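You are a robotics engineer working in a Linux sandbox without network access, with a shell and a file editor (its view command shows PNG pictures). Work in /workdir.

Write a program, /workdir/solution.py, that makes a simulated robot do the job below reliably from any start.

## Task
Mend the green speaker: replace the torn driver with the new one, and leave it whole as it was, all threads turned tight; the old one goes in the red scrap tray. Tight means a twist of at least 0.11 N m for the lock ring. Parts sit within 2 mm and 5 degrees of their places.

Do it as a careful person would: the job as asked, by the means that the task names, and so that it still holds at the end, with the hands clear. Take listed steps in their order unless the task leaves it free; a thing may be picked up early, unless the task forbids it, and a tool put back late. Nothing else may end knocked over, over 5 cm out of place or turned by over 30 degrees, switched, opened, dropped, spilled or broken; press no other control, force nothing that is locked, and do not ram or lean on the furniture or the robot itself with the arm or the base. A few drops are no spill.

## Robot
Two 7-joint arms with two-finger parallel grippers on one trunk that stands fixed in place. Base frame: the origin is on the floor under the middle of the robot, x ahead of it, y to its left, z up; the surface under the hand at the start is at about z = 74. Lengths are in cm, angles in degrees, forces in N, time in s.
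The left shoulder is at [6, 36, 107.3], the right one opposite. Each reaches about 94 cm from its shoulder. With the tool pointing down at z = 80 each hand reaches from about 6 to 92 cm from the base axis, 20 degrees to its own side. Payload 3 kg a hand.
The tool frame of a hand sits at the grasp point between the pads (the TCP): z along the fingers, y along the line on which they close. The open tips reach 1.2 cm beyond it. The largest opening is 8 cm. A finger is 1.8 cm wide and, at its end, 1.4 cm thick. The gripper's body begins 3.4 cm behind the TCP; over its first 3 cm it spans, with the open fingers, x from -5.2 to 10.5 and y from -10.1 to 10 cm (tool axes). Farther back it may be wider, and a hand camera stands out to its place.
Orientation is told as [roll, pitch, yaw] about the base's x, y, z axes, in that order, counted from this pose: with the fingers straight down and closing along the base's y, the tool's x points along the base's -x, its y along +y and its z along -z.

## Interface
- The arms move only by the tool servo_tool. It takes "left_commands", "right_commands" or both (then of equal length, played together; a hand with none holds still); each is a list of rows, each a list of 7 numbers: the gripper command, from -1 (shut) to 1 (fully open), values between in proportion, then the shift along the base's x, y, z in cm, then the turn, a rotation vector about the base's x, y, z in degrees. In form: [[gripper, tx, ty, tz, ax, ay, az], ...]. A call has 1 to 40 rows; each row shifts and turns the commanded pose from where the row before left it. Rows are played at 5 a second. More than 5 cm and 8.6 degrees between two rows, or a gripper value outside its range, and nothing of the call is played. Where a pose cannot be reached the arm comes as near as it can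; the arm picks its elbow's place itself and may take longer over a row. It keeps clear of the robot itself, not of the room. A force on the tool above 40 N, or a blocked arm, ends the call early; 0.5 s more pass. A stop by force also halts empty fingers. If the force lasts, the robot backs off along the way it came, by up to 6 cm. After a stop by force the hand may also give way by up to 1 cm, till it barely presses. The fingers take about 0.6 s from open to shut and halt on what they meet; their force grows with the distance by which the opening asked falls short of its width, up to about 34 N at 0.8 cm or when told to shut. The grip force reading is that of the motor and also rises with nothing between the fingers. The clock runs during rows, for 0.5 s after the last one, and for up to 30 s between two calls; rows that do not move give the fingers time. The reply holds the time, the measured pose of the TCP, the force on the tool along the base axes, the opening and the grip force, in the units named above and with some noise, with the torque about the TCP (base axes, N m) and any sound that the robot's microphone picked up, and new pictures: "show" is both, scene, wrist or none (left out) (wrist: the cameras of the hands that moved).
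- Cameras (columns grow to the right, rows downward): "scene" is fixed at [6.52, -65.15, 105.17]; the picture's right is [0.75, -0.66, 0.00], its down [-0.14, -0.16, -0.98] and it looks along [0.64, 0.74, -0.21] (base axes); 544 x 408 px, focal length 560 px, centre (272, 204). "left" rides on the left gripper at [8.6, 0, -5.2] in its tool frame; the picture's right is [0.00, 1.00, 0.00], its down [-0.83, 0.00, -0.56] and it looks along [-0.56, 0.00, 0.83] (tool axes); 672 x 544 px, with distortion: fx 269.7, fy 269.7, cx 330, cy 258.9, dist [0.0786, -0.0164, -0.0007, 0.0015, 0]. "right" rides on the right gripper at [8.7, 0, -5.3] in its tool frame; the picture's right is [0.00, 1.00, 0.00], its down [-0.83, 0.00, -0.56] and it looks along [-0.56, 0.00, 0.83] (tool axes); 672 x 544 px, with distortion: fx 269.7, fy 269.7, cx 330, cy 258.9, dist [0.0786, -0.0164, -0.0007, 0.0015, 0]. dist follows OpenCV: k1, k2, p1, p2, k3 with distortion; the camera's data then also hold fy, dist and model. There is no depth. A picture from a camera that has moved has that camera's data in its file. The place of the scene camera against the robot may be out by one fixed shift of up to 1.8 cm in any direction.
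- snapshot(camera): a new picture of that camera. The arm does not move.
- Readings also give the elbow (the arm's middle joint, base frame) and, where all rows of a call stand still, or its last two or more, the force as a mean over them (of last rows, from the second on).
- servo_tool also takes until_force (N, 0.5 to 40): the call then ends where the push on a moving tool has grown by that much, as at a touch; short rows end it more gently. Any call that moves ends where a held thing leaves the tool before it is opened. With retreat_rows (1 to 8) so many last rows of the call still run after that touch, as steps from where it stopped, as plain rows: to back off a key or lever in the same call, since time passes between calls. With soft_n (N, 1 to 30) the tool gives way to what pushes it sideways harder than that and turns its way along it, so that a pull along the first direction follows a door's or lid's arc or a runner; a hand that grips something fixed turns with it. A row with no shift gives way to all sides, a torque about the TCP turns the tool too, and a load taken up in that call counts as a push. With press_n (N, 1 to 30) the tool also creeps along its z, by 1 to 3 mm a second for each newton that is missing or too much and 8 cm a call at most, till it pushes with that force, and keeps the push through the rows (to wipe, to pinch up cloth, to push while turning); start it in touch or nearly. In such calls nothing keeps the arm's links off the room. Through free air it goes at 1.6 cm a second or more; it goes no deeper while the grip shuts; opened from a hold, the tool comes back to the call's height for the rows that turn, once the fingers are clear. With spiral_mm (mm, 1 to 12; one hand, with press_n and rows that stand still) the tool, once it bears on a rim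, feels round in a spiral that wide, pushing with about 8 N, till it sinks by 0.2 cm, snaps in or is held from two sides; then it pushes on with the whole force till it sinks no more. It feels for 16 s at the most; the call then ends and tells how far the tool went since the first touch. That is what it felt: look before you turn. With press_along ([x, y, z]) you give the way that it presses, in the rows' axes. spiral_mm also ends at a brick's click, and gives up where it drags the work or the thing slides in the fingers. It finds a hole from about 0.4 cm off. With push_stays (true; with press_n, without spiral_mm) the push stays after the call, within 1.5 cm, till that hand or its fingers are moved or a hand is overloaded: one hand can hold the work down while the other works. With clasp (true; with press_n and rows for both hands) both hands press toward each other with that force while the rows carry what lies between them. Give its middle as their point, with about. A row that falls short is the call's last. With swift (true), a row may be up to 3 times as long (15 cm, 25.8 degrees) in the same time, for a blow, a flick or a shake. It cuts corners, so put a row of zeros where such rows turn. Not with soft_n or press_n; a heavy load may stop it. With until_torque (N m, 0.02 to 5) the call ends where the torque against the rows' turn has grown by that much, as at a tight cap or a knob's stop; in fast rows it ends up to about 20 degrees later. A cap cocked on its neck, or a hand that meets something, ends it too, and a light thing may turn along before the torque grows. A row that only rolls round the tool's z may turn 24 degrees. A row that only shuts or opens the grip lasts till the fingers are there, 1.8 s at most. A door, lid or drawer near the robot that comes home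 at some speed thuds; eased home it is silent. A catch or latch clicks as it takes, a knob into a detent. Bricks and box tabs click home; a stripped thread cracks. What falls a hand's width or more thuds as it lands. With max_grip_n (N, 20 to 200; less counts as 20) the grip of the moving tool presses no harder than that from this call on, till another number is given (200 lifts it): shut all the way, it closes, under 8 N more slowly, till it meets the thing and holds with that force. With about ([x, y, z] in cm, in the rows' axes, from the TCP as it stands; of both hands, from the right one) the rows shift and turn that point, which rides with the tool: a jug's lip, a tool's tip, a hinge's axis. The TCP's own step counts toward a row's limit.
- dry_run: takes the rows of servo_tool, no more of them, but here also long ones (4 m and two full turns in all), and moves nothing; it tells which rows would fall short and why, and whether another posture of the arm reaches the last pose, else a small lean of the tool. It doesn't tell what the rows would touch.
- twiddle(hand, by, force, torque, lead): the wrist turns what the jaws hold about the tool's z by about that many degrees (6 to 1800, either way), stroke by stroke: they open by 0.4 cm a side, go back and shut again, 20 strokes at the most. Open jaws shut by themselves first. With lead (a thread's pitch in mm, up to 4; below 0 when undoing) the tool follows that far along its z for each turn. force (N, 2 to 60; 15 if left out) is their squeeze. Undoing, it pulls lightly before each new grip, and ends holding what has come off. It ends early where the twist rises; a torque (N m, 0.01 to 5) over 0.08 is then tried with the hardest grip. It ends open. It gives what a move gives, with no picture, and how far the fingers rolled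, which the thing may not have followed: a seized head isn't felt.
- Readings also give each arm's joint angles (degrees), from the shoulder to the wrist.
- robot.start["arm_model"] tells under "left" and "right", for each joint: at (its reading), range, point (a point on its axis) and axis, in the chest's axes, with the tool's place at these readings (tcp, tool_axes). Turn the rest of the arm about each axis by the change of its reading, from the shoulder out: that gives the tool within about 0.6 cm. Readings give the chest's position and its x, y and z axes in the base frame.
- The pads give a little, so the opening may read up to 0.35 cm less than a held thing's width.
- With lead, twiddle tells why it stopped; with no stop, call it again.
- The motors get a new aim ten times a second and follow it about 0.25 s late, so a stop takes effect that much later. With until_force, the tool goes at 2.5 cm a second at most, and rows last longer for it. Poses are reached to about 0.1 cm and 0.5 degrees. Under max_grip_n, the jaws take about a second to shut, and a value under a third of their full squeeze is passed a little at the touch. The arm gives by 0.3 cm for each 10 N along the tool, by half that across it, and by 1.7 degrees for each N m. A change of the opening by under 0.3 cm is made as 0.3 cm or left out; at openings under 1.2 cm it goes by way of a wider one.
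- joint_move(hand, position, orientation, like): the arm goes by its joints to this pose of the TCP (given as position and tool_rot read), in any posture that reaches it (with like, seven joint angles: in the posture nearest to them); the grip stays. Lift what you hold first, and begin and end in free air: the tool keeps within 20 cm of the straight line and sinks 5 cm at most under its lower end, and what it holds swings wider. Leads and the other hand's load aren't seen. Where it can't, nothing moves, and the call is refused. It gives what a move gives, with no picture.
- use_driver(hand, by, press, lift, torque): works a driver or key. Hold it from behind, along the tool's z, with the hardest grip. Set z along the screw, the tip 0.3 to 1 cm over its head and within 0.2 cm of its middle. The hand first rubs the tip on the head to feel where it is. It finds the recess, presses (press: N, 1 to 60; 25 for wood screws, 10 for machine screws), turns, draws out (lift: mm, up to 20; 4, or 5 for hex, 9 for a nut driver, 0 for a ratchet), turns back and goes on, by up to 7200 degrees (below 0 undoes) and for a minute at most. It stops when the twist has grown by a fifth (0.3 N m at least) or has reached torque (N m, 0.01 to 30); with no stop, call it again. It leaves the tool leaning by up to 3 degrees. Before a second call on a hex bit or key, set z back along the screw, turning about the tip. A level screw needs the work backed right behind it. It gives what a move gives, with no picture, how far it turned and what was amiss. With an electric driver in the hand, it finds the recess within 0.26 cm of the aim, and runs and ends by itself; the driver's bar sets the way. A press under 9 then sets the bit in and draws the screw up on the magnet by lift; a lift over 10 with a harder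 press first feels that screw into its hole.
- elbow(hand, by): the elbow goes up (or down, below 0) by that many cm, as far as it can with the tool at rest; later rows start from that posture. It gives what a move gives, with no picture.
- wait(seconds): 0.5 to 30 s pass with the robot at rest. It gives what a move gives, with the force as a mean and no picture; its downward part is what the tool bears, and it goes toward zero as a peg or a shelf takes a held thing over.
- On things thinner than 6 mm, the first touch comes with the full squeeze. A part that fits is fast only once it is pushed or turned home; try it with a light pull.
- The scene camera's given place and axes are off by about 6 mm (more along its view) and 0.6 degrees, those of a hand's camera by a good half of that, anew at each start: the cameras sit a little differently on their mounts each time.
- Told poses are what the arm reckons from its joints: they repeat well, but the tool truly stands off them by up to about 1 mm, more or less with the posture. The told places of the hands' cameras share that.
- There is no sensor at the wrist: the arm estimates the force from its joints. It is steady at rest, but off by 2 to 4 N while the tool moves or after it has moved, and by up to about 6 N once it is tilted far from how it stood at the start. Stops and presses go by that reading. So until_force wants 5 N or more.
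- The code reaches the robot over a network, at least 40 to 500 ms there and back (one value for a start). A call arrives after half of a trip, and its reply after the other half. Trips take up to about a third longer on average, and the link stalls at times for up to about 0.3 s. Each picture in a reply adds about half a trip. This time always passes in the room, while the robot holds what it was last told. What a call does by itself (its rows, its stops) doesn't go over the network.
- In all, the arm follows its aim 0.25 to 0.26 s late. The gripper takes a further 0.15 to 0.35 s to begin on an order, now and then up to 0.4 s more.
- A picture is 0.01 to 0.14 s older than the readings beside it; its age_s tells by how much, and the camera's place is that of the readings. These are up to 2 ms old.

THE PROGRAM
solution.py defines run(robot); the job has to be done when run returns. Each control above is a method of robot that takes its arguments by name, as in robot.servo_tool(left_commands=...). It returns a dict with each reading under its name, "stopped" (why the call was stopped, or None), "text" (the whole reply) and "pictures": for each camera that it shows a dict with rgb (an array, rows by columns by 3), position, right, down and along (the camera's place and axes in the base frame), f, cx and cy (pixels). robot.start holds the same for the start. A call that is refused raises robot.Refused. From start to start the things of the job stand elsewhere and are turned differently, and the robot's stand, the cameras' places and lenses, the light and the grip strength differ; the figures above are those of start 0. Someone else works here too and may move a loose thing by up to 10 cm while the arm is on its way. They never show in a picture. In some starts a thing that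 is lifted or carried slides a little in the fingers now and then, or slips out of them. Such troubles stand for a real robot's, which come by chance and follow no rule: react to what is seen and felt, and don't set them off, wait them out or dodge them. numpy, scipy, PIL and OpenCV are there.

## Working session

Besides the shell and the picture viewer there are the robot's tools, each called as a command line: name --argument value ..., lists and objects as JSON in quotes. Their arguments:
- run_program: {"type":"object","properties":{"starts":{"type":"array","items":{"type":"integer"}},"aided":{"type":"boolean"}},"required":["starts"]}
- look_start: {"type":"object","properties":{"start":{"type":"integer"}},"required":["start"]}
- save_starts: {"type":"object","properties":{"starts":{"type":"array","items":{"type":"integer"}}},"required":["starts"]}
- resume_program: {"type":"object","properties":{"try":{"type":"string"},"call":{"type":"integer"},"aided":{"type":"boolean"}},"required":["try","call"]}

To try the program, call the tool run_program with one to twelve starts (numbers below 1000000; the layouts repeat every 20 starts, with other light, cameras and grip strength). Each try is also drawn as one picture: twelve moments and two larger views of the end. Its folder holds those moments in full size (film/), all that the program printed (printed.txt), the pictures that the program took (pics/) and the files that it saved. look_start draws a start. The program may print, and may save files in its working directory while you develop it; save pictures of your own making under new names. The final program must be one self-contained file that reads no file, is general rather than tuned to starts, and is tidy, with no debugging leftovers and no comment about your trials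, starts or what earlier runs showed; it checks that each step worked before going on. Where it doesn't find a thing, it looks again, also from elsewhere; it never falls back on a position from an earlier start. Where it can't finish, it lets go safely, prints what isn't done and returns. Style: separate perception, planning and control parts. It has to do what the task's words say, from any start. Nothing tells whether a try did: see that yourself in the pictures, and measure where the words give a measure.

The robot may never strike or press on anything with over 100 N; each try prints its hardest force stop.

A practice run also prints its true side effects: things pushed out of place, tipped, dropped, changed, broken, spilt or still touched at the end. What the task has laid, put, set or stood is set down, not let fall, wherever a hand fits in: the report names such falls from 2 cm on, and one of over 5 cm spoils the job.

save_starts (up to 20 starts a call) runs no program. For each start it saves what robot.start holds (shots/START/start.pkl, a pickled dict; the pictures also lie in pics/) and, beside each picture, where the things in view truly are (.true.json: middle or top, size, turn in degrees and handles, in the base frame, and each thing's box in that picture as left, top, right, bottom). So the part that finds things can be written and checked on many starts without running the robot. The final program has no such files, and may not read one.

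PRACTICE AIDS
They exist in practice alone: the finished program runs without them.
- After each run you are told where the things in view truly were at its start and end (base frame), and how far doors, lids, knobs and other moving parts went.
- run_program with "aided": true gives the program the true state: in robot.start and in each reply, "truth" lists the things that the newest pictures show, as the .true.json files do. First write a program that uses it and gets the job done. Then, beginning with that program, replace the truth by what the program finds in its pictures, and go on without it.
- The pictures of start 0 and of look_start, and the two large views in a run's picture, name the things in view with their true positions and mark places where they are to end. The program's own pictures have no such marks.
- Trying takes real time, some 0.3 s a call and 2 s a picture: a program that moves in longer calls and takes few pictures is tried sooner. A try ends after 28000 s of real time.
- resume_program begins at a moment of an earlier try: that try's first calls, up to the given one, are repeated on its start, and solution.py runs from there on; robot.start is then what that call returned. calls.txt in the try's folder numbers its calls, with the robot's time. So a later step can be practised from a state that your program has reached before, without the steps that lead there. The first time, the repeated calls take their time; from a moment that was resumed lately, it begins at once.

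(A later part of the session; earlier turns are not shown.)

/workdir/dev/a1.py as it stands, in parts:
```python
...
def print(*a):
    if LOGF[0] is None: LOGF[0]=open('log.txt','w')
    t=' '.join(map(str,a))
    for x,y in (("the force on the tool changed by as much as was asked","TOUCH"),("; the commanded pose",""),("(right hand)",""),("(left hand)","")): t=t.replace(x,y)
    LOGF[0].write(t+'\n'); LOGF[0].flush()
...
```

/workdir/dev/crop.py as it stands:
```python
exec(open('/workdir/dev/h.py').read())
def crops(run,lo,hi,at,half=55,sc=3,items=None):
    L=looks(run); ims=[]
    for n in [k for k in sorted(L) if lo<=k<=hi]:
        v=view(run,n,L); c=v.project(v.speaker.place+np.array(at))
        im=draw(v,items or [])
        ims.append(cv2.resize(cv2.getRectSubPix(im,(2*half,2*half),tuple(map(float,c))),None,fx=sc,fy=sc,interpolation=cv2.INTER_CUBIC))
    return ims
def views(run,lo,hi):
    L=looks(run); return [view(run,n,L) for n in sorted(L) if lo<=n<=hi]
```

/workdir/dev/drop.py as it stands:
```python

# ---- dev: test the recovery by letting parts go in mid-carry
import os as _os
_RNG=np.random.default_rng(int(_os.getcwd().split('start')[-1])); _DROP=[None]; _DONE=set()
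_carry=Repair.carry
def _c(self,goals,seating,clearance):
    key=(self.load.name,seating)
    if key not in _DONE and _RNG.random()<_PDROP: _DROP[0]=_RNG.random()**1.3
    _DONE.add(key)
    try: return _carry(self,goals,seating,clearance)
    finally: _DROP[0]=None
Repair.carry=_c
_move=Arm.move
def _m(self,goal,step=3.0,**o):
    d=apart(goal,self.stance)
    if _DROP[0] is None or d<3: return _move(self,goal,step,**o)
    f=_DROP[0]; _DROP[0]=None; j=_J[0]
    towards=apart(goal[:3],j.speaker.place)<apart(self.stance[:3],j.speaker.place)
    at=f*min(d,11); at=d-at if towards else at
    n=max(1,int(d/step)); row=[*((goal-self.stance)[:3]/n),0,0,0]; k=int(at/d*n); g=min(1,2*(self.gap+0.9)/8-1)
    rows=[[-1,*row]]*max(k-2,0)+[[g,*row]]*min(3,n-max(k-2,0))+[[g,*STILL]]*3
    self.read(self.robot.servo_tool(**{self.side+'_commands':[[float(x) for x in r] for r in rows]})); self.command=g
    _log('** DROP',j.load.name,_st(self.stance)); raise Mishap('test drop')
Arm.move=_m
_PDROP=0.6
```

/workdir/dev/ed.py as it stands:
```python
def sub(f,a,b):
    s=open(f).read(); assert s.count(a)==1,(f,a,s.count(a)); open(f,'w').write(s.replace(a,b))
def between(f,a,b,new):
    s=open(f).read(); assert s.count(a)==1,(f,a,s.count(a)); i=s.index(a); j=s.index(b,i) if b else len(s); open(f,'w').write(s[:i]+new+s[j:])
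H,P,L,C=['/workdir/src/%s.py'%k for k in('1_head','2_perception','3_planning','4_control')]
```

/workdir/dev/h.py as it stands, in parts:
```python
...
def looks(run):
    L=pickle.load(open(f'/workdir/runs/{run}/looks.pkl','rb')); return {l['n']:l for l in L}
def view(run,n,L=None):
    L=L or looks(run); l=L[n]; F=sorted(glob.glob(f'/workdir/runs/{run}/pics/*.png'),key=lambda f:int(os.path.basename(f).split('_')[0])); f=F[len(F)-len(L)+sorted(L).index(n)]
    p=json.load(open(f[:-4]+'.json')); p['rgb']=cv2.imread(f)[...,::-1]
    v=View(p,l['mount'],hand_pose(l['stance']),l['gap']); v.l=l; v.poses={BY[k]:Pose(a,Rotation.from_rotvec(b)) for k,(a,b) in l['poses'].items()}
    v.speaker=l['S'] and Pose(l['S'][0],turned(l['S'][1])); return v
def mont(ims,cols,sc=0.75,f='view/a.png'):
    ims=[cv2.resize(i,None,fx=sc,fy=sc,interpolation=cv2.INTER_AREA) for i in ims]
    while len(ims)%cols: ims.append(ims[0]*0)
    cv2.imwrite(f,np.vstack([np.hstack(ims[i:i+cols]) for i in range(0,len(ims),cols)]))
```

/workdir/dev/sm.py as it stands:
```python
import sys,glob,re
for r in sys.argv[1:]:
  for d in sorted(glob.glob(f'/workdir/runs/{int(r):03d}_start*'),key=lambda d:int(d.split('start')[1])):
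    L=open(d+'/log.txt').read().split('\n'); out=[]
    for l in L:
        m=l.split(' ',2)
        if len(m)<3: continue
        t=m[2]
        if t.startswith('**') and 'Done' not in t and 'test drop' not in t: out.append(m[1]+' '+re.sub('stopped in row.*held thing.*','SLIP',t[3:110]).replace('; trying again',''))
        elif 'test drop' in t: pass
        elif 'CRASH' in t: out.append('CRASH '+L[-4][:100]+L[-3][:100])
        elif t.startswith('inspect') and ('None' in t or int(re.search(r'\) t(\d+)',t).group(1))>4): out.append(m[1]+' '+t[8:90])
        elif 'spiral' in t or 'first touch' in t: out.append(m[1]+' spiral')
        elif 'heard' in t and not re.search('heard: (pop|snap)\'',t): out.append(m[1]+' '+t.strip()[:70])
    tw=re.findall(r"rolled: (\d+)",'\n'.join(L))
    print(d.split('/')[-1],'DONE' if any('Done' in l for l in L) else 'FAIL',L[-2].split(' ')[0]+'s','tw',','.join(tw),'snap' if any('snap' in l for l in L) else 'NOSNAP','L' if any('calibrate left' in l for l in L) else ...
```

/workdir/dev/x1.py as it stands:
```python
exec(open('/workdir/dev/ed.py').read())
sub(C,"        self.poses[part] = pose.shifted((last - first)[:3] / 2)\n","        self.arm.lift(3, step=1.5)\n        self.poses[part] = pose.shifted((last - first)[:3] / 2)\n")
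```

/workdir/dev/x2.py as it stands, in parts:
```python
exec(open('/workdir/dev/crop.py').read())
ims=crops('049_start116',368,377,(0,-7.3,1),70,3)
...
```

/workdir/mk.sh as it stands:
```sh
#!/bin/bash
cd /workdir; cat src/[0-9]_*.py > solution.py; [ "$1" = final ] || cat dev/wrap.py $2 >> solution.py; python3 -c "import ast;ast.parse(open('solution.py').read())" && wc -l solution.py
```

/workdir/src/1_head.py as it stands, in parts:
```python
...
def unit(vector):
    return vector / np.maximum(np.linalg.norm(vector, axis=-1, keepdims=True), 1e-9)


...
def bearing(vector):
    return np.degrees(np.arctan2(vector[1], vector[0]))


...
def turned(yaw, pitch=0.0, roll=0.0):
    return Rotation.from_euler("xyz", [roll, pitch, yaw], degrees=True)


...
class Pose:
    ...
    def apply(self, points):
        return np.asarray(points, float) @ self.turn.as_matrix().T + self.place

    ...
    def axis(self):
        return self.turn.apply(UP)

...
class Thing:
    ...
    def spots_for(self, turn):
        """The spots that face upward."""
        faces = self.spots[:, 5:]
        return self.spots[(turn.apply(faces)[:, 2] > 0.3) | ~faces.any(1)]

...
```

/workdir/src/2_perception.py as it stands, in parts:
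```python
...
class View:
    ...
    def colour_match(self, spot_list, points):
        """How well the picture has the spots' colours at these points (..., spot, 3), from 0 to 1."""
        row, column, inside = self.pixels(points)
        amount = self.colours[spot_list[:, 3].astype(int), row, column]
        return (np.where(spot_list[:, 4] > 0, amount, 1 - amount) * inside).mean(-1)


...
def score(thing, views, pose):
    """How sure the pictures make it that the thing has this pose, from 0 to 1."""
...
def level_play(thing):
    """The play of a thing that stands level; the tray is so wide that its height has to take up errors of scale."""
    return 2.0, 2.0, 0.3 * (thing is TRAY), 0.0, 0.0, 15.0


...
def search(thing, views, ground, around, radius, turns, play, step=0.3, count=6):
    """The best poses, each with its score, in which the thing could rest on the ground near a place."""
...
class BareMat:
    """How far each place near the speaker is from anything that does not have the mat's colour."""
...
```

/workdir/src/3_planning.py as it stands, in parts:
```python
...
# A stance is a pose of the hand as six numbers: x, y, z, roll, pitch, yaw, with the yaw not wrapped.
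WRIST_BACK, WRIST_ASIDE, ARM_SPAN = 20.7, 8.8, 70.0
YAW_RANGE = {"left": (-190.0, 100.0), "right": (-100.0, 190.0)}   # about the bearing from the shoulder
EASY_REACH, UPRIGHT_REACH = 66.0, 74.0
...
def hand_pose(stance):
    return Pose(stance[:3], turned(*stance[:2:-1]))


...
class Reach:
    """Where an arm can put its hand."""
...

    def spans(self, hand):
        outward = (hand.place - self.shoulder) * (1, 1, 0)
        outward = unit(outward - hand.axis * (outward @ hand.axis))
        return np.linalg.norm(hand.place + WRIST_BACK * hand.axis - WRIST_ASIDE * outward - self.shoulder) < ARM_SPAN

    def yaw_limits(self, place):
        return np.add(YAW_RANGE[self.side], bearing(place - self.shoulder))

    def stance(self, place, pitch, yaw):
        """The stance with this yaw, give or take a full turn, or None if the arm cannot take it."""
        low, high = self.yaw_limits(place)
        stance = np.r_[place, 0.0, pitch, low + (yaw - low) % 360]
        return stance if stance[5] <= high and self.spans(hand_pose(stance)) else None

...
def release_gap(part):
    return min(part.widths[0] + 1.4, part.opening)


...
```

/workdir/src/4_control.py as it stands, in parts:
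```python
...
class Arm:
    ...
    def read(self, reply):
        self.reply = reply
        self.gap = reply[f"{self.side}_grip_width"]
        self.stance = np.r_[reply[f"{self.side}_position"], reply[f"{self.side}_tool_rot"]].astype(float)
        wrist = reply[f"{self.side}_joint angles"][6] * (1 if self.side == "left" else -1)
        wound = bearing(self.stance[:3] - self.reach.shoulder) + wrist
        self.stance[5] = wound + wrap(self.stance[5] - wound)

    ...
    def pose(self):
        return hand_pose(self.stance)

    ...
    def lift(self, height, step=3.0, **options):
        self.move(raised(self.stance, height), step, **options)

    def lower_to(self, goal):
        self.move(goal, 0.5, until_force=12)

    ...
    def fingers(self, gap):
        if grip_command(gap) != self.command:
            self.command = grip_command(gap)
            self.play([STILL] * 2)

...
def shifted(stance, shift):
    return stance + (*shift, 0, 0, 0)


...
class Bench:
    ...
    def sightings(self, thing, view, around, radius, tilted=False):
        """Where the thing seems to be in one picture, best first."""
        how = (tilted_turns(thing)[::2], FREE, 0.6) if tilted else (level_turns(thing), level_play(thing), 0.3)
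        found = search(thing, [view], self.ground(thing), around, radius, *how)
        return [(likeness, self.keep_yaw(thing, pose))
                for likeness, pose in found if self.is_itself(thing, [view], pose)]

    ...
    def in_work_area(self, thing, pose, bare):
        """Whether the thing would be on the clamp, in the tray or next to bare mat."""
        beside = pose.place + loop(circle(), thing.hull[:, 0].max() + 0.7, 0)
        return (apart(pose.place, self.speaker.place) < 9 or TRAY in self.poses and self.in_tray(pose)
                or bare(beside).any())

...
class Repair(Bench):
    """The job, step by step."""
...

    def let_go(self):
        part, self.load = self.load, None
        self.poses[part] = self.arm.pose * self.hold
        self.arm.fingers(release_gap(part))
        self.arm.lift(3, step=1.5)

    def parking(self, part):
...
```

resume_program --try "051_start124" --call 257 --aided true

```text
start 124: the program crashed; ended at 510 s after 2 calls; force stops 0; side effects: mend ring is still touched; picture: runs/052_start124/film.png
truly, at the start (base frame, cm): new driver middle [56.0, -30.1, 75.3], turned 36.0 degrees; green grille middle [54.5, -13.0, 79.0], turned -90.0 degrees; scrap top [62.5, 4.0, 74.4], turned -90.0 degrees; red scrap tray middle [62.5, 4.0, 75.5], turned -90.0 degrees; red plug middle [53.0, 10.6, 74.5], turned -180.0 degrees; red plug middle [49.0, 11.0, 74.5], turned -180.0 degrees; red audio lead middle [53.0, 26.0, 74.2]; red plug middle [45.0, 10.2, 74.5], turned -180.0 degrees; red audio lead middle [49.0, 26.4, 74.2]; red audio lead middle [45.0, 25.6, 74.2]; leaflet middle [87.3, -10.0, 87.3], turned -95.0 degrees; red plug middle [53.0, 41.4, 74.5], turned 0.0 degrees; red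 plug middle [49.0, 41.8, 74.5], turned 0.0 degrees
truly, at the end (base frame, cm): new driver middle [54.5, -12.9, 77.9], turned 37.0 degrees; orange gasket middle [54.5, -13.0, 79.2], turned -85.0 degrees; lock ring middle [45.8, -24.8, 82.9], turned 88.0 degrees; green grille middle [44.5, -13.0, 75.1], turned -90.0 degrees; torn driver middle [62.7, 4.2, 75.7], turned -83.0 degrees; scrap top [62.5, 4.0, 74.4], turned -90.0 degrees; red scrap tray middle [62.5, 4.0, 75.5], turned -90.0 degrees; red plug middle [49.0, 41.8, 74.5], turned 0.0 degrees; red plug middle [45.0, 10.2, 74.5], turned -180.0 degrees; red plug middle [53.0, 41.4, 74.5], turned 0.0 degrees; red plug middle [49.0, 11.0, 74.5], turned -180.0 degrees; red plug middle [53.0, 10.6, 74.5], turned -180.0 degrees; red audio lead middle [45.0, 25.6, 74.2]; red audio lead middle [49.0, 26.4, 74.2]; red audio lead middle [53.0, 26.0, 74.2]; leaflet middle [87.3, -10.0, 87.3], turned -95.0 degrees
start [ 45.9 -24.7  82.8] [  -0.    1. -180.] [30.5, 29.1, -19.1, 119.7, -162.9, -32.9, -1.3] [26.5, -27.11, 131.09] None ['right hand out of reach, approached as far as the arm can: row 3 (row 3: joint 5, 6 at its end (1 is at the shoulder); short by 0.7 cm and 1.0 degrees)']
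{'at': [2.5, -32.74, 3.11, 156.56, 2.02, 56.1, 3.95], 'range': [[-164.0, 164.0], [-99.0, 99.0], [-164.0, 164.0], [6.0, 174.0], [-164.0, 164.0], [-33.0, 179.0], [-209.0, 119.0]], 'point': [[6.0, -36.0, 0.0], [6.0, -36.0, 0.0], [-11.07, -36.75, 26.58], [-4.17, -36.0, 31.03], [32.21, -33.17, 16.5], [32.21, -33.17, 16.5], [40.99, -32.56, 5.81]], 'axis': [[0.0, 0.0, 1.0], [-0.0436, 0.999, 0.0], [-0.5403, -0.0236, 0.8411], [-0.0891, 0.9956, -0.0293], [0.8286, 0.0578, -0.5569], [-0.0696, 0.9976, -0.0001], [0.0009, 0.0, -1.0]], 'slides': [False, False, False, False, False, False, False], 'tcp': [41.0, -32.56, -4.19], 'tool_axes': [[-1.0, -0.0007, -0.0009], [-0.0007, 1.0, 0.0], [0.0009, 0.0, -1.0]]}
lift [ 45.8 -24.8  83.6] [   0.    2. -180.] [31.5, 27.6, -20.0, 120.5, -163.7, -32.9, -0.5] [25.81, -27.1, 131.69] None ['right hand out of reach, approached as far as the arm can: row 1 (row 1: joint 5, 6 at its end (1 is at the shoulder); short by 1.2 cm and 1.0 degrees)']
Traceback (most recent call last):
  File "solution.py", line 7, in run
    r=robot.joint_move(hand='right',position=[float(x) for x in r['right_position']],orientation=[0,0,0],like=[7.0,-23.3,5.4,150.4,2.7,53.0,10.4]); show('jm',r); print(r['text'])
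Refused: it found no way there; nothing moved
```

```bash
cd /workdir && cat > solution.py <<'E'
import numpy as np
def show(t,r): print(t,np.round(r['right_position'],1),np.round(r['right_tool_rot']),r['right_joint angles'],r.get('stopped'),[l[:100] for l in r['text'].split('\n') if 'reach' in l or 'joint_move' in l][:1])
def run(robot):
    r=robot.start; show('start',r)
    for p,o,like in (([54,-20,100],[0,0,0],1),([60,-20,105],[0,0,0],1),([46,-25,100],[0,0,0],1),([46,-25,95],[0,0,90],1),([54,-20,100],[0,0,180],0),([54,-20,100],[0,0,0],0)):
        try:
            r=robot.joint_move(hand='right',position=p,orientation=o,**({'like':[7.0,-23.3,5.4,150.4,2.7,53.0,10.4]} if like else {})); show(f'jm {p} {o} {like}',r); break
        except robot.Refused as e: print(p,o,e)
    r=robot.servo_tool(right_commands=[[-1,1,2,0,0,0,0]]*3+[[-1,0,0,0,0,0,0]]); show('move',r)
E
cat > dev/t13.py <<'E'
exec(open('/workdir/dev/h.py').read())
def bend(side,st):
    sh=np.array([6,36 if side=='left' else -36,107.3]); h=hand_pose(st)
    out=unit((h.place-sh)*(1,1,0)); o2=unit(out-h.axis*(out@h.axis)); w=h.place+WRIST_BACK*h.axis-WRIST_ASIDE*o2-sh
    d=np.linalg.norm(w); slope=np.degrees(np.arccos(np.clip((39.3**2+d*d-32.7**2)/(2*39.3*d),-1,1))+np.arcsin(-w[2]/d))+12.1
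    x,y,z=turned(bearing(w),slope).inv().apply(-h.axis)
    return round(np.degrees(np.arctan2(-z,x))),round(np.degrees(np.arcsin(y)))
import re
seen=set()
for d in sorted(glob.glob('runs/04[4-9]_*')+glob.glob('runs/05[01]*')):
    T=open(d+'/log.txt').read().split('\n'); S=np.array(eval(re.search(r'calibrate right (\(.*?\))',T[0] if 'calib' in T[0] else '\n'.join(T)).group(1)))-(0,0,4.95); side='right'
    for i,l in enumerate(T):
        m=re.search(r'grasp .*? (right|left) (\(.*?\))(\(.*?\))',l); m2=re.search(r'let go (\(.*?\))(\(.*?\))',l)
        if m: side=m.group(1); st=np.r_[S+eval(m.group(2)),eval(m.group(3))]
        elif m2: st=np.r_[S+eval(m2.group(1)),eval(m2.group(2))]
        else: continue
        b=bend(side,st)
        if b[0]<8: print(d[5:],side,st.round(),b,'SHORT' if 'at its end' in ' '.join(T[i:i+4]) else '')
E
python3 dev/t13.py | awk '{print}' | tail -60
```

```text
045_start102 right [ 56.   2.  76.   0. -25.   2.] (0, -16) 
045_start106 right [ 51.  -1.  76.   0. -25.  75.] (-6, 17) 
045_start106 right [ 48.  -7.  77.   0.  55. 180.] (-53, -36) 
045_start106 right [ 54.  -0.  76.   0.  20. 217.] (-3, 0) 
045_start109 right [ 52.  -8.  76.   0. -25.   0.] (-13, -15) 
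047_start106 right [ 50.  -0.  76.   0. -25.  75.] (-8, 16) 
047_start109 right [ 52.  -8.  76.   0. -25.   9.] (-16, -11) 
047_start109 right [ 59.  -8.  78.   0.  40. 205.] (-33, -2) 
047_start109 right [ 62. -23.  77.   0. -25.  -1.] (-12, -7) 
047_start110 right [ 57.   0.  77.   0. -30.  67.] (-8, 18) 
047_start110 right [ 60. -15.  76.   0. -25. -15.] (-6, -16) 
047_start110 right [ 65. -18.  77.   0.  45. 135.] (3, -43) 
047_start110 right [ 55.   8.  77.   0. -25.   0.] (7, -18) 
049_start106 right [ 45.   1.  76.   0. -25.  90.] (-5, 20) 
049_start106 right [ 70.  -5.  76.   0.  50. 168.] (-20, -33) 
049_start106 right [ 57.  -7.  77.   0. -17.   0.] (4, -9) 
049_start109 right [ 51. -12.  76.   0. -25.  14.] (-21, -7) 
049_start109 right [ 55. -18.  76.   0.  50. 135.] (-2, -50) 
049_start109 right [ 63. -22.  77.   0.  30. 168.] (-15, -15) 
049_start109 right [ 64. -22.  77.   0. -20. -15.] (0, -11) 
049_start115 left [ 52.   6.  79.   0. -35. -91.] (0, -33) 
049_start115 left [ 52.   6.  79.   0. -35. -88.] (-3, -32) 
049_start115 right [ 46.  11.  77.   0. -30.  16.] (-8, -18) 
049_start116 left [ 58.  19.  77.   0. -25. -60.] (-6, -19) 
049_start116 left [ 61.  15.  77.   0. -30.   0.] (-16, 12) 
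049_start117 right [ 68.  -3.  80.   0. -30.  15.] (-2, -7) 
049_start117 right [ 61. -12.  78.   0. -35.   1.] (-21, -15) 
050_start102 right [ 54.   2.  76.   0. -25.   3.] (-3, -16) 
050_start102 right [ 55.   1.  76.   0. -25.   0.] (-1, -17) 
050_start102 right [ 57.   0.  75.   0. -20.   0.] (5, -13) 
050_start120 right [ 56. -11.  75.   0. -15. -15.] (5, -11) 
050_start120 right [ 67. -22.  76.   0. -25. -29.] (2, -18) 
051_start121 left [ 46.  -9.  76.   0. -25.   0.] (4, 20) 
051_start122 right [ 63.   2.  80.   0. -35.  23.] (-13, -7) 
051_start122 left [  58.   18.   76.    0.   45. -203.] (-48, -4) 
051_start122 right [ 61. -13.  76.   0. -25.  16.] (-11, -3) 
051_start122 right [ 54.  11.  78.   0. -35.   0.] (0, -27) 
051_start122 right [ 63. -14.  78.   0. -35.   0.] (-20, -14) 
051_start122 right [ 55.  12.  78.   0. -35.  -1.] (2, -27) 
051_start122 right [ 58. -14.  76.   0. -25. -16.] (-6, -17) 
051_start122 right [ 55.  12.  78.   0. -35.   0.] (1, -27) 
051_start124 right [ 45. -26.  77.   0.  55. 181.] (-82, -16) SHORT
051_start125 right [ 50.   3.  77.   0. -30.   0.] (-7, -22) 
051_start125 right [ 50. -20.  75.   0. -25.   0.] (-25, -10) 
```

resume_program --try "051_start124" --call 257 --aided true

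```text
start 124: the program ran to its end; ended at 511 s after 7 calls; force stops 0; side effects: mend ring is still touched; picture: runs/053_start124/film.png
truly, at the start (base frame, cm): new driver middle [56.0, -30.1, 75.3], turned 36.0 degrees; green grille middle [54.5, -13.0, 79.0], turned -90.0 degrees; scrap top [62.5, 4.0, 74.4], turned -90.0 degrees; red scrap tray middle [62.5, 4.0, 75.5], turned -90.0 degrees; red plug middle [53.0, 10.6, 74.5], turned -180.0 degrees; red plug middle [49.0, 11.0, 74.5], turned -180.0 degrees; red audio lead middle [53.0, 26.0, 74.2]; red plug middle [45.0, 10.2, 74.5], turned -180.0 degrees; red audio lead middle [49.0, 26.4, 74.2]; red audio lead middle [45.0, 25.6, 74.2]; leaflet middle [87.3, -10.0, 87.3], turned -95.0 degrees; red plug middle [53.0, 41.4, 74.5], turned 0.0 degrees; red plug middle [49.0, 41.8, 74.5], turned 0.0 degrees
truly, at the end (base frame, cm): new driver middle [54.5, -12.9, 77.9], turned 37.0 degrees; orange gasket middle [54.5, -13.0, 79.2], turned -85.0 degrees; lock ring middle [46.3, -23.8, 82.0], turned 88.0 degrees; green grille middle [44.5, -13.0, 75.1], turned -90.0 degrees; torn driver middle [62.7, 4.2, 75.7], turned -83.0 degrees; scrap top [62.5, 4.0, 74.4], turned -90.0 degrees; red scrap tray middle [62.5, 4.0, 75.5], turned -90.0 degrees; slim white plug middle [43.0, 47.0, 74.4], turned -180.0 degrees; slim white plug middle [47.0, 46.4, 74.4], turned -180.0 degrees; red plug middle [45.0, 41.0, 74.5], turned 0.0 degrees; red plug middle [45.0, 10.2, 74.5], turned -180.0 degrees; red plug middle [49.0, 41.8, 74.5], turned 0.0 degrees; slim white plug middle [51.0, 46.8, 74.4], turned -180.0 degrees; red plug middle [49.0, 11.0, 74.5], turned -180.0 degrees;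 red plug middle [53.0, 10.6, 74.5], turned -180.0 degrees; red plug middle [53.0, 41.4, 74.5], turned 0.0 degrees
start [ 45.9 -24.7  82.8] [  -0.    1. -180.] [30.5, 29.1, -19.1, 119.7, -162.9, -32.9, -1.3] None ['right hand out of reach, approached as far as the arm can: row 3 (row 3: joint 5, 6 at its end (1 is']
[54, -20, 100] [0, 0, 0] it found no way there; nothing moved
[60, -20, 105] [0, 0, 0] it found no way there; nothing moved
[46, -25, 100] [0, 0, 0] it found no way there; nothing moved
[46, -25, 95] [0, 0, 90] it found no way there; nothing moved
[54, -20, 100] [0, 0, 180] it found no way there; nothing moved
[54, -20, 100] [0, 0, 0] it found no way there; nothing moved
move [ 46.3 -23.8  82.6] [  -0.    1. -180.] [31.2, 29.7, -19.0, 118.6, -162.5, -32.9, -0.6] None ['right hand out of reach, approached as far as the arm can: row 1 (row 1: joint 5, 6 at its end (1 is']
```

```bash
cd /workdir && python3 - <<'E'
exec(open('/workdir/dev/ed.py').read())
sub(L,'''WRIST_BACK, WRIST_ASIDE, ARM_SPAN = 20.7, 8.8, 70.0
''','''UPPER_ARM, FOREARM, WRIST_BACK, WRIST_ASIDE, ARM_SPAN = 32.7, 39.3, 20.7, 8.8, 70.0
FOREARM_KINK, BACKWARD_BEND = 12.1, 28.0
''')
between(L,"    def spans(self, hand):","    def yaw_limits",'''    def allows(self, hand):
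        """Whether the wrist is within the arm's span, and not bent so far backward that it would flip over."""
        outward = (hand.place - self.shoulder) * (1, 1, 0)
        outward = unit(outward - hand.axis * (outward @ hand.axis))
        wrist = hand.place + WRIST_BACK * hand.axis - WRIST_ASIDE * outward - self.shoulder
        span = np.linalg.norm(wrist)
        if span > ARM_SPAN:
            return False
        elbow_rise = np.arccos((FOREARM ** 2 + span ** 2 - UPPER_ARM ** 2) / (2 * FOREARM * span))
        forearm = turned(bearing(wrist), np.degrees(elbow_rise - np.arcsin(wrist[2] / span)) + FOREARM_KINK)
        ahead, _, up = forearm.inv().apply(-hand.axis)
        return np.degrees(np.arctan2(up, ahead)) < BACKWARD_BEND

''')
sub(L,"self.spans(hand_pose(stance))","self.allows(hand_pose(stance))")
sub(C,'''        self.poses[part] = self.arm.pose * self.hold
        self.arm.fingers(release_gap(part))
        self.arm.lift(3, step=1.5)
''','''        self.poses[part] = pose = arm.pose * self.hold
        arm.fingers(release_gap(part))
        if part is GASKET and pose.tilt > 45:   # it would stay standing on its rim, so a finger tips it over
            lean = unit(pose.axis * (1, 1, 0)) * (-1 if pose.axis[2] > 0 else 1)
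            arm.lower_to(shifted(arm.stance, 2 * lean + 0.3 * UP))
        arm.lift(3, step=1.5)
''')
sub(C,'''    def let_go(self):
        part, self.load = self.load, None
''','''    def let_go(self):
        arm, part, self.load = self.arm, self.load, None
''')
E
grep -n "spans" src/*.py dev/*.py; python3 - <<'E'
exec(open('/workdir/dev/h.py').read())
r=Reach('right',np.array([6,-36,107.3]),[])
for st in ([45,-26,77,0,55,181],[54.2,-9.4,76.7,0,55,211],[52,-8,76,0,-25,9],[40,-36,75,0,0,0],[36,-36,75,0,0,0],[44,-30,75,0,0,0],[70,-5,76,0,50,168],[45,-26,77,0,-25,1]): print(st,r.allows(hand_pose(np.array(st,float))))
E
python3 dev/t7.py | head -12;./mk.sh dev dev/drop.py
```

```text
[45, -26, 77, 0, 55, 181] False
[54.2, -9.4, 76.7, 0, 55, 211] False
[52, -8, 76, 0, -25, 9] True
[40, -36, 75, 0, 0, 0] True
[36, -36, 75, 0, 0, 0] True
[44, -30, 75, 0, 0, 0] True
[70, -5, 76, 0, 50, 168] True
[45, -26, 77, 0, -25, 1] False
new driver (7.2, -2.9) 180 0 [(np.float64(-1.2), array([5.79, 1.  , 2.35, 0.  , 0.  , 0.15]), array([ 5.81, -4.9 ,  2.35,  0.  ,  0.  ,  0.15]))]
new driver (-8, -8) 180 0 right [ -8.06  -8.23   1.44   0.   -20.    75.15] -> [ -1.59 -14.71   2.41   0.    50.   -59.85] tilt 110 0.5s
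new driver (-2, -14) 67 0 right [ -1.7  -14.     2.48   0.   -25.   180.  ] -> [ -1.76 -14.41   2.65   0.    42.   -59.85] tilt 0 0.4s
new driver (-2, -14) 67 90 right [ -2.1  -13.61   2.42   0.    35.   105.  ] -> [ -2.36 -14.     2.93   0.   -31.28   0.15] tilt 14 0.4s
new driver (-2, -14) 67 180 right [ -2.45 -14.     2.38   0.    40.   180.  ] -> [ -2.32 -14.     2.75   0.   -27.     0.15] tilt 0 0.3s
new driver (8, -8) 67 30 right [  8.    -8.     2.54   0.     0.   195.  ] -> [ -1.85 -14.55   2.76   0.    55.   -74.85] tilt 18 0.3s
lock ring (-2, -14) 180 0 right [ -2.3  -14.     1.71   0.   -25.     0.15] -> [ -1.78 -14.81   2.85   0.    55.   -74.85] tilt 100 2.0s
lock ring (-2, -14) 90 40 right [ -1.71 -13.95   2.93   0.   -25.   190.  ] -> [ -1.73 -14.46   2.36   0.    50.   -59.85] tilt 33 0.6s
lock ring (0, 0.3) 23 40 right [ 0.14  0.42  6.11  0.   15.   40.  ] -> [ -2.09 -14.03   1.49   0.    -8.    15.15] tilt 0 0.3s
new driver (-2, -14) 0 0 right [ -2.   -14.     3.1    0.     0.     0.15] -> [ -2.   -14.     3.1    0.     0.     0.15] tilt 0 0.2s
gasket (0, 1.8) 33 90 right [  0.     0.42   6.6    0.     0.   180.  ] -> [ -1.   -14.62   2.8    0.     0.     0.15] tilt 33 0.4s
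grille (-2, -14) 0 0 right [ -2.   -14.     1.62   0.     0.    90.  ] -> [-3.   15.    1.62  0.   -0.    0.15] tilt 0 0.1s
1552 solution.py
```

```bash
cd /workdir && python3 - <<'E'
exec(open('/workdir/dev/ed.py').read())
sub(C,"if part is GASKET and pose.tilt > 45:   # it would stay standing on its rim, so a finger tips it over","if part is GASKET and abs(pose.axis[2]) < 0.7:   # it would stay standing on its rim, so a finger tips it over")
E
./mk.sh dev dev/drop.py
```

```text
1552 solution.py
```

run_program --starts '[122,124,115,126,127]' --aided true

```text
start 122: the program ran to its end; ended at 1132 s after 480 calls; force stops 0; side effects: none; picture: runs/054_start122/film.png
truly, at the start (base frame, cm): new driver middle [58.5, -14.8, 75.3], turned -70.0 degrees; green grille middle [64.5, 2.0, 79.0], turned -90.0 degrees; scrap top [72.5, 19.0, 74.4], turned -90.0 degrees; red plug middle [55.0, 25.2, 74.5], turned -180.0 degrees; red plug middle [59.0, 26.0, 74.5], turned -180.0 degrees; red plug middle [63.0, 25.6, 74.5], turned -180.0 degrees; red audio lead middle [55.0, 40.6, 74.2]; red audio lead middle [59.0, 41.4, 74.2]; red scrap tray middle [72.5, 19.0, 75.5], turned -90.0 degrees; red audio lead middle [63.0, 41.0, 74.2]
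truly, at the end (base frame, cm): green grille middle [64.5, 2.0, 79.0], turned -90.0 degrees; torn driver middle [71.8, 20.2, 75.9], turned -72.0 degrees; scrap top [72.6, 19.5, 74.4], turned -92.0 degrees; red plug middle [55.0, 56.0, 74.5], turned 0.0 degrees; red audio lead middle [55.0, 40.6, 74.2]; slim white plug middle [53.0, 62.0, 74.4], turned -180.0 degrees; red audio lead middle [59.0, 41.4, 74.2]; red plug middle [59.0, 56.8, 74.5], turned 0.0 degrees; slim white plug middle [57.0, 61.4, 74.4], turned -180.0 degrees; red plug middle [63.0, 56.4, 74.5], turned 0.0 degrees; red audio lead middle [63.0, 41.0, 74.2]; slim white plug middle [61.0, 61.8, 74.4], turned -180.0 degrees; red plug middle [55.0, 25.2, 74.5], turned -180.0 degrees; red plug middle [59.0, 26.0, 74.5], turned -180.0 degrees

start 124: the program ran to its end; ended at 869 s after 407 calls; force stops 0; side effects: none; picture: runs/054_start124/film.png
truly, at the start (base frame, cm): new driver middle [56.0, -30.1, 75.3], turned 36.0 degrees; green grille middle [54.5, -13.0, 79.0], turned -90.0 degrees; scrap top [62.5, 4.0, 74.4], turned -90.0 degrees; red scrap tray middle [62.5, 4.0, 75.5], turned -90.0 degrees; red plug middle [53.0, 10.6, 74.5], turned -180.0 degrees; red plug middle [49.0, 11.0, 74.5], turned -180.0 degrees; red audio lead middle [53.0, 26.0, 74.2]; red plug middle [45.0, 10.2, 74.5], turned -180.0 degrees; red audio lead middle [49.0, 26.4, 74.2]; red audio lead middle [45.0, 25.6, 74.2]; leaflet middle [87.3, -10.0, 87.3], turned -95.0 degrees; red plug middle [53.0, 41.4, 74.5], turned 0.0 degrees; red plug middle [49.0, 41.8, 74.5], turned 0.0 degrees
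truly, at the end (base frame, cm): new driver middle [54.5, -13.0, 77.9], turned 33.0 degrees; orange gasket middle [54.5, -13.0, 79.2], turned -87.0 degrees; lock ring middle [54.5, -13.0, 78.9], turned -41.0 degrees; green grille middle [54.5, -13.0, 79.0], turned -90.0 degrees; torn driver middle [62.6, 4.2, 75.7], turned -87.0 degrees; scrap top [62.5, 4.0, 74.4], turned -90.0 degrees; red audio lead middle [45.0, 25.6, 74.2]; red audio lead middle [49.0, 26.4, 74.2]; red audio lead middle [53.0, 26.0, 74.2]

start 115: the program ran to its end; ended at 1322 s after 585 calls; force stops 0; side effects: mend grille on the floor; picture: runs/054_start115/film.png
truly, at the start (base frame, cm): new driver middle [51.4, -12.7, 75.3], turned -67.0 degrees; green grille middle [54.5, 2.0, 79.0], turned -90.0 degrees; scrap top [62.5, 19.0, 74.4], turned -90.0 degrees; red plug middle [53.0, 25.6, 74.5], turned -180.0 degrees; red plug middle [49.0, 26.0, 74.5], turned -180.0 degrees; red plug middle [45.0, 25.2, 74.5], turned -180.0 degrees; red audio lead middle [53.0, 41.0, 74.2]; red audio lead middle [49.0, 41.4, 74.2]; red audio lead middle [45.0, 40.6, 74.2]; red scrap tray middle [62.5, 19.0, 75.5], turned -90.0 degrees; red plug middle [53.0, 56.4, 74.5], turned 0.0 degrees; red plug middle [49.0, 56.8, 74.5], turned 0.0 degrees; red plug middle [45.0, 56.0, 74.5], turned 0.0 degrees; slim white plug middle [51.0, 61.8, 74.4], turned -180.0 degrees; slim white plug middle [47.0, 61.4, 74.4], turned -180.0 degrees; slim white plug middle [43.0, 62.0, 74.4], turned -180.0 degrees
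truly, at the end (base frame, cm): new driver middle [54.5, 2.0, 77.9], turned -67.0 degrees; orange gasket middle [54.5, 2.0, 79.2], turned 151.0 degrees; lock ring middle [54.5, 2.0, 78.9], turned -72.0 degrees; torn driver middle [61.5, 16.9, 75.7], turned -23.0 degrees; red plug middle [45.0, 56.0, 74.5], turned 0.0 degrees; red audio lead middle [45.0, 40.6, 74.2]; red audio lead middle [49.0, 41.4, 74.2]; red plug middle [49.0, 56.8, 74.5], turned 0.0 degrees; slim white plug middle [43.0, 62.0, 74.4], turned -180.0 degrees; slim white plug middle [47.0, 61.4, 74.4], turned -180.0 degrees; red audio lead middle [53.0, 41.0, 74.2]; red plug middle [53.0, 56.4, 74.5], turned 0.0 degrees; slim white plug middle [51.0, 61.8, 74.4], turned -180.0 degrees; red plug middle [45.0, 25.2, 74.5], turned -180.0 degrees; small red speaker middle [61.0, -63.5, 77.3], turned -94.0 degrees; red plug middle [49.0, 26.0, 74.5], turned -180.0 degrees

start 126: the program ran to its end; ended at 403 s after 152 calls; force stops 0; side effects: none; picture: runs/054_start126/film.png
truly, at the start (base frame, cm): new driver middle [63.4, -9.2, 75.3], turned 41.0 degrees; green grille middle [59.5, 7.0, 79.0], turned -90.0 degrees; scrap top [67.5, 24.0, 74.4], turned -90.0 degrees; red plug middle [50.0, 30.2, 74.5], turned 180.0 degrees; red plug middle [54.0, 31.0, 74.5], turned 180.0 degrees; red plug middle [58.0, 30.6, 74.5], turned 180.0 degrees; red scrap tray middle [67.5, 24.0, 75.5], turned -90.0 degrees; red audio lead middle [50.0, 45.6, 74.2]; red audio lead middle [54.0, 46.4, 74.2]; red audio lead middle [58.0, 46.0, 74.2]
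truly, at the end (base frame, cm): new driver middle [63.4, -9.2, 75.3], turned 41.0 degrees; orange gasket middle [59.5, 7.0, 79.2], turned -90.0 degrees; lock ring middle [59.5, 7.0, 78.9], turned -90.0 degrees; green grille middle [45.1, 1.5, 75.1], turned -125.0 degrees; torn driver middle [59.5, 7.0, 77.9], turned -90.0 degrees; scrap top [67.5, 24.0, 74.4], turned -90.0 degrees; red audio lead middle [50.0, 45.6, 74.2]; red audio lead middle [54.0, 46.4, 74.2]; red plug middle [50.0, 61.0, 74.5], turned 0.0 degrees; red audio lead middle [58.0, 46.0, 74.2]; red plug middle [54.0, 61.8, 74.5], turned 0.0 degrees; red plug middle [50.0, 30.2, 74.5], turned 180.0 degrees; slim white plug middle [48.0, 67.0, 74.4], turned 180.0 degrees; slim white plug middle [52.0, 66.4, 74.4], turned 180.0 degrees; red plug middle [54.0, 31.0, 74.5], turned 180.0 degrees; red plug middle [58.0, 61.4, 74.5], turned 0.0 degrees

start 127: the program ran to its end; ended at 1370 s after 576 calls; force stops 0; side effects: none; picture: runs/054_start127/film.png
truly, at the start (base frame, cm): new driver middle [75.8, -0.1, 75.3], turned -116.0 degrees; green grille middle [64.5, -3.0, 79.0], turned -90.0 degrees; scrap top [72.5, 14.0, 74.4], turned -90.0 degrees; red plug middle [63.0, 20.6, 74.5], turned -180.0 degrees; red plug middle [59.0, 21.0, 74.5], turned -180.0 degrees; red plug middle [55.0, 20.2, 74.5], turned -180.0 degrees; red scrap tray middle [72.5, 14.0, 75.5], turned -90.0 degrees; red audio lead middle [63.0, 36.0, 74.2]; red audio lead middle [59.0, 36.4, 74.2]; red audio lead middle [55.0, 35.6, 74.2]; red plug middle [63.0, 51.4, 74.5], turned 0.0 degrees; red plug middle [59.0, 51.8, 74.5], turned 0.0 degrees; red plug middle [55.0, 51.0, 74.5], turned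 0.0 degrees; leaflet middle [97.7, -2.0, 87.3], turned -83.0 degrees; slim white plug middle [61.0, 56.8, 74.4], turned -180.0 degrees; slim white plug middle [57.0, 56.4, 74.4], turned -180.0 degrees
truly, at the end (base frame, cm): new driver middle [64.5, -2.9, 77.9], turned 109.0 degrees; orange gasket middle [64.6, -3.0, 79.2], turned 136.0 degrees; lock ring middle [64.5, -3.0, 78.9], turned 77.0 degrees; green grille middle [19.2, 7.7, 5.7], turned 97.0 degrees; torn driver middle [72.7, 14.2, 75.7], turned -91.0 degrees; scrap top [72.5, 14.0, 74.4], turned -90.0 degrees; red plug middle [55.0, 51.0, 74.5], turned 0.0 degrees; slim white plug middle [53.0, 57.0, 74.4], turned -180.0 degrees; slim white plug middle [57.0, 56.4, 74.4], turned -180.0 degrees; red plug middle [59.0, 51.8, 74.5], turned 0.0 degrees; red audio lead middle [55.0, 35.6, 74.2]; red audio lead middle [59.0, 36.4, 74.2]; slim white plug middle [61.0, 56.8, 74.4], turned -180.0 degrees; red plug middle [63.0, 51.4, 74.5], turned 0.0 degrees; red audio lead middle [63.0, 36.0, 74.2]
```

```bash
cd /workdir && python3 dev/sm.py 54 | sed 's/ | true [^;]*//g' | sed -E 's/(#[0-9]+ [a-z ]+ None; ){3,}/[None...] /g' | cut -c1-1800
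```

```text
054_start115 FAIL 1322s tw 824 snap L #82 DROP gasket (-6.08,7.64,7.59)(0,0,0); #93 gasket (-5.43,2.77,1.01) t27 y-21 s0.88; #130 DROP torn driver (3.02,5.74,8.46)(0,0,-0); #141 torn driver None; #152 torn driver (-4.69,8.60,1.82) t67 y30 s0.58; #169 torn driver: SLIP; #183 torn driver (-5.96,8.81,1.89) t64 y21 s0.40; #254 DROP gasket (-0.01,1.67,7.56)(-0,0,-0); #265 gasket (-5.61,2.74,1.89) t21 y-4 s1.00; #332 DROP lock ring (-0.04,0.03,8.15)(0,-0,0); #341 lock ring None; #354 lock ring (-11.26,-5.99,0.77) t179 y161 s0.98; #381 lock ring (-8.45,12.78,2.26) t90 y75 s0.93; #401 lock ring: SLIP; #426 spiral; #449 ~ servo_t ['heard: thud, thud'] (0,1,-1); #449 DROP grille (-2.01,0.13,8.12)(0,0,-2); [None...] #501 grille (30.47,18.31,4.40) t74 y72 s0.20; #527 grille: the fingers missed the grille; [None...] #582 Stopped: the grille is not to be found. Not done: snap the grille on.
054_start122 DONE 1132s tw 839 snap L #56 DROP lock ring (-3.23,-2.05,8.45)(0,0,250); #66 lock ring (-8.38,-0.37,3.11) t179 y180 s1.00; #101 lock ring (-8.99,-10.45,2.30) t90 y89 s0.77; #138 DROP gasket (-6.32,-6.29,7.67)(-0,-0,0); #169 DROP torn driver (3.56,7.63,8.49)(-0,-0,-0); #182 torn driver None; #196 torn driver (13.34,1.74,1.97) t66 y15 s0.82; #227 torn driver (8.22,18.23,2.35) t67 y-8 s0.42; #243 DROP new driver (-2.99,-8.38,8.48)(0,0,0); #254 new driver (-7.15,-13.44,1.88) t66 y-29 s0.36; #324 DROP gasket (-3.02,-1.36,7.47)(0,0,0); #335 gasket (-6.16,-6.05,0.77) t19 y2 s0.83; #423 spiral; #444 DROP grille (-4.03,0.01,8.16)(0,-0,0)
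054_start124 DONE 869s tw 833 snap L #191 DROP lock ring (-0.69,4.12,8.11)(0,0,60); #202 lock ring None; #219 lock ring (-1.39,12.22,0.79) t179 y-94 s0.94; #251 lock ring (-8.58,-10.92,2.26) t89 y60 s0.77; #319 spiral; #341 DROP grille (-2.54,-0.02,8.27)(0,-0,0); #351 grille (-6.71,-0.03,1.81) t12 y-7 s1.00
054_start126 FAIL 403s tw  snap  #33 DROP grille (-9.98,0.02,8.22)(0,0,-0); #44 grille (-12.36,0.12,1.13) t180 y178 s0.95; #73 grille (-8.95,-12.07,2.72) t90 y117 s0.89; #86 grille: SLIP; [None...] #149 Stopped: the grille is not to be found. Not done: take off the grille, take off the lock ring, take off the
054_start127 FAIL 1370s tw 824 snap L #34 DROP grille (-7.54,-0.02,8.21)(0,-0,0); #46 grille (-12.98,2.11,1.14) t179 y5 s0.96; #78 grille (-8.96,-12.15,2.76) t90 y-39 s1.00; #125 DROP lock ring (-7.70,-8.35,8.12)(0,0,-0); #138 lock ring (-11.26,-6.89,0.75) t180 y-180 s0.86; #171 lock ring (-5.68,-13.95,2.24) t90 y75 s0.93; #227 DROP gasket (0.02,-5.22,7.67)(-0,-0,-0); #238 gasket (-0.21,-4.79,2.53) t45 y-3 s0.85; #244 gasket: stopped in row 9 (right hand): the force on the tool changed by as much as was asked; the commanded; #257 gasket (-0.16,-5.24,2.21) t33 y0 s0.78; #263 gasket: stopped in row 6 (right hand): the force on the tool changed by as much as was asked; the commanded; #274 gasket (-3.00,-4.69,2.54) t51 y-10 s0.55; #336 scrap tray None; #392 DROP gasket (0.00,1.69,7.31)(0,0,0); #403 gasket (-3.47,8.11,0.89) t20 y-53 s0.87; #506 ~ servo_t ['heard: thud'] (-2,2,-1); #506 DROP grille (-2.17,0.71,8.17)(-0,0,0); [None...] #572 Stopped: the grille is not to be found. Not done: snap the grille on.
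```

```bash
cd /workdir && sed -n '/#73 /,$p' runs/054_start126/log.txt | cut -c1-160; python3 - <<'E'
exec(open('/workdir/dev/crop.py').read())
V=views('054_start126',87,152); print([v.l['n'] for v in V])
ims=[]
for v in V[:12]:
    im=np.ascontiguousarray(v.rgb[...,::-1]).astype(np.uint8); cv2.putText(im,str(v.l['n']),(5,22),0,0.8,(0,255,255),2); ims.append(im)
mont(ims,4,0.5)
E
```

```text
141 #73 inspect grille (-8.95,-12.07,2.72) t90 y117 s0.89 | true (-8.9,-12.1,2.8) t90
179 #83   grasp grille right (-9.23,-11.80,3.16)(0,60,136) gap 6.6 hold (0.19,-0.00,-0.55)
186 #86    ~ servo_t ['stopped in row 4 (right hand): the held thing left the tool; the commanded pose is now the measured one'] (0,2,2)
186 #86 ** grille: stopped in row 4 (right hand): the held thing left the tool; the commanded pose is now the measured one; trying again
212 #101 inspect grille None | true (-14.4,-5.5,1.1) t180
246 #112 inspect grille None | true (-14.4,-5.5,1.1) t180
284 #123 inspect grille None | true (-14.4,-5.5,1.1) t180
321 #135 inspect grille None | true (-14.4,-5.5,1.1) t180
354 #143 inspect grille None | true (-14.4,-5.5,1.1) t180
388 #149 ** Stopped: the grille is not to be found. Not done: take off the grille, take off the lock ring, take off the gasket, put the torn driver in the tray,
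403 #152 cpu 149
[93, 95, 101, 103, 104, 106, 108, 112, 116, 119, 123, 125, 127, 130, 135, 137, 139, 143, 145, 147, 149]
```

View /workdir/view/a.png

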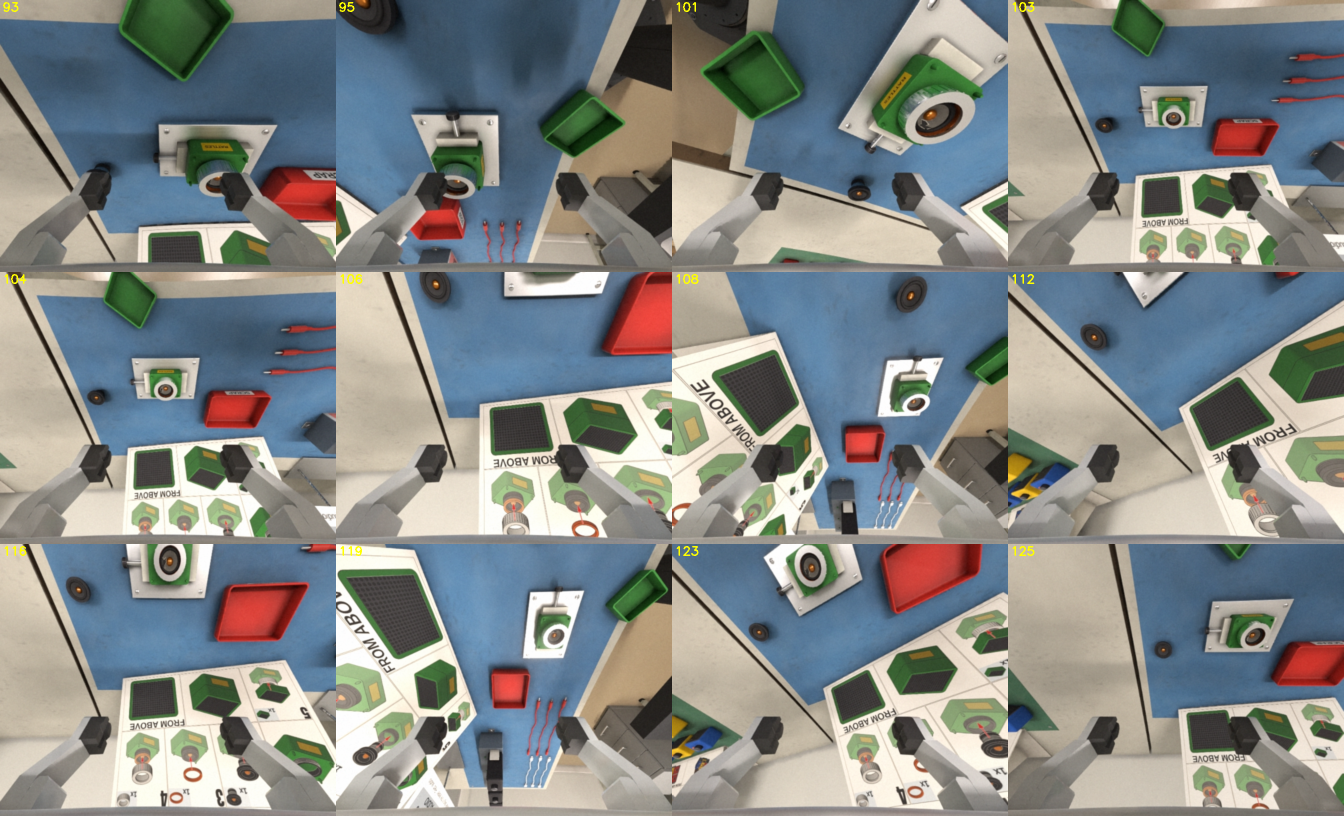

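```bash
cd /workdir && cat > dev/t12.py <<'E'
exec(open('/workdir/dev/t7.py').read().split("if __name__")[0])
run='054_start126'; L=looks(run); th=GRILLE
for k in (93,104,149):
    v=view(run,k,L); j=Repair(Rb); j.speaker=v.speaker; j.poses=dict(v.poses); S=j.speaker.place; B=BareMat(v,j.speaker)
    print(k,v.l['stance']-(*S,0,0,0),v.poses[GRILLE].place-S)
    for tilted in (False,True):
        F=j.sightings(th,v,S,32,tilted)
        print('   ',[f'{s:.2f}({p.place[0]-S[0]:.0f},{p.place[1]-S[1]:.0f})t{p.tilt:.0f}{"+" if j.in_work_area(th,p,B) else ""}' for s,p in F[:12]])
    for yaw in (35,-35,55,-55):
        p=fit(th.edges,[v],Pose(S+(-14.4,-5.5,1.15),turned(yaw)*turned(0,180)),level_play(th)); m=th.spots_for(p.turn); print('  true',yaw,round(score(th,[v],p),2),round(v.colour_match(m,p.apply(m[:,:3])),2),end='')
    print()
E
python3 dev/t12.py
```

```text
93 [-5.34 -6.11  9.91 -0.3   0.    0.1 ] [-5.34 -6.12  3.42]
    ['0.27(26,-1)t0+', '0.26(27,-1)t0+', '0.24(26,-0)t180+', '0.22(27,-6)t0+', '0.22(28,-7)t0+', '0.22(28,-7)t0+', '0.11(27,-5)t0+', '0.03(29,12)t180', '0.00(27,11)t180', '0.00(28,14)t180', '0.00(27,12)t180', '0.00(26,12)t180']
    ['0.46(27,11)t158', '0.29(30,11)t145', '0.27(27,11)t145', '0.27(26,-1)t7+', '0.27(31,11)t146', '0.27(26,10)t79', '0.27(21,8)t81+', '0.25(26,-1)t15+', '0.25(27,-7)t14+', '0.23(21,10)t75+', '0.23(26,12)t75', '0.20(21,9)t75+']
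  true 35 0.15 0.7  true -35 0.97 0.8  true 55 0.29 0.6  true -55 0.05 0.55
104 [-5.04 -0.02 24.01  0.   -0.1  -0.1 ] [-5.34 -6.12  3.42]
    ['0.31(32,10)t180', '0.27(27,-1)t0+', '0.20(28,10)t180', '0.19(28,-7)t0+', '0.17(27,-7)t0+', '0.17(28,12)t180', '0.16(28,12)t180', '0.16(30,10)t180', '0.12(32,16)t0', '0.07(26,12)t180', '0.00(29,21)t0', '0.00(27,20)t0']
    ['0.50(28,9)t131', '0.30(34,14)t22', '0.29(25,9)t134+', '0.25(27,-1)t14+', '0.24(-14,-4)t110+', '0.22(26,-1)t3+', '0.21(31,13)t33', '0.20(28,14)t75', '0.20(29,14)t76', '0.20(25,11)t162', '0.17(-13,-6)t77+', '0.15(26,10)t145']
  true 35 0.18 0.73  true -35 1.0 0.8  true 55 0.54 0.68  true -55 0.94 0.8
149 [-14.04  -4.    23.91  -0.1    0.     0.1 ] [-5.34 -6.12  3.42]
    ['1.00(-14,-6)t180', '0.26(27,-1)t0', '0.26(27,-1)t0', '0.26(27,-6)t0+', '0.26(27,-1)t0+', '0.24(28,-7)t0', '0.20(29,12)t180', '0.19(29,12)t180', '0.19(29,12)t180', '0.13(32,11)t180', '0.10(31,-0)t0', '0.04(28,10)t180']
    ['1.00(-15,-5)t175', '0.98(-14,-6)t167', '0.87(-14,-5)t152', '0.73(-15,-5)t172', '0.51(28,10)t129', '0.26(27,-7)t7+', '0.26(27,-6)t16+', '0.26(27,-1)t14+', '0.26(25,-1)t2+', '0.23(32,15)t34', '0.17(32,11)t35', '0.17(-15,-3)t76+']
  true 35 0.27 0.75  true -35 1.0 1.0  true 55 0.46 0.85  true -55 1.0 1.0
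```

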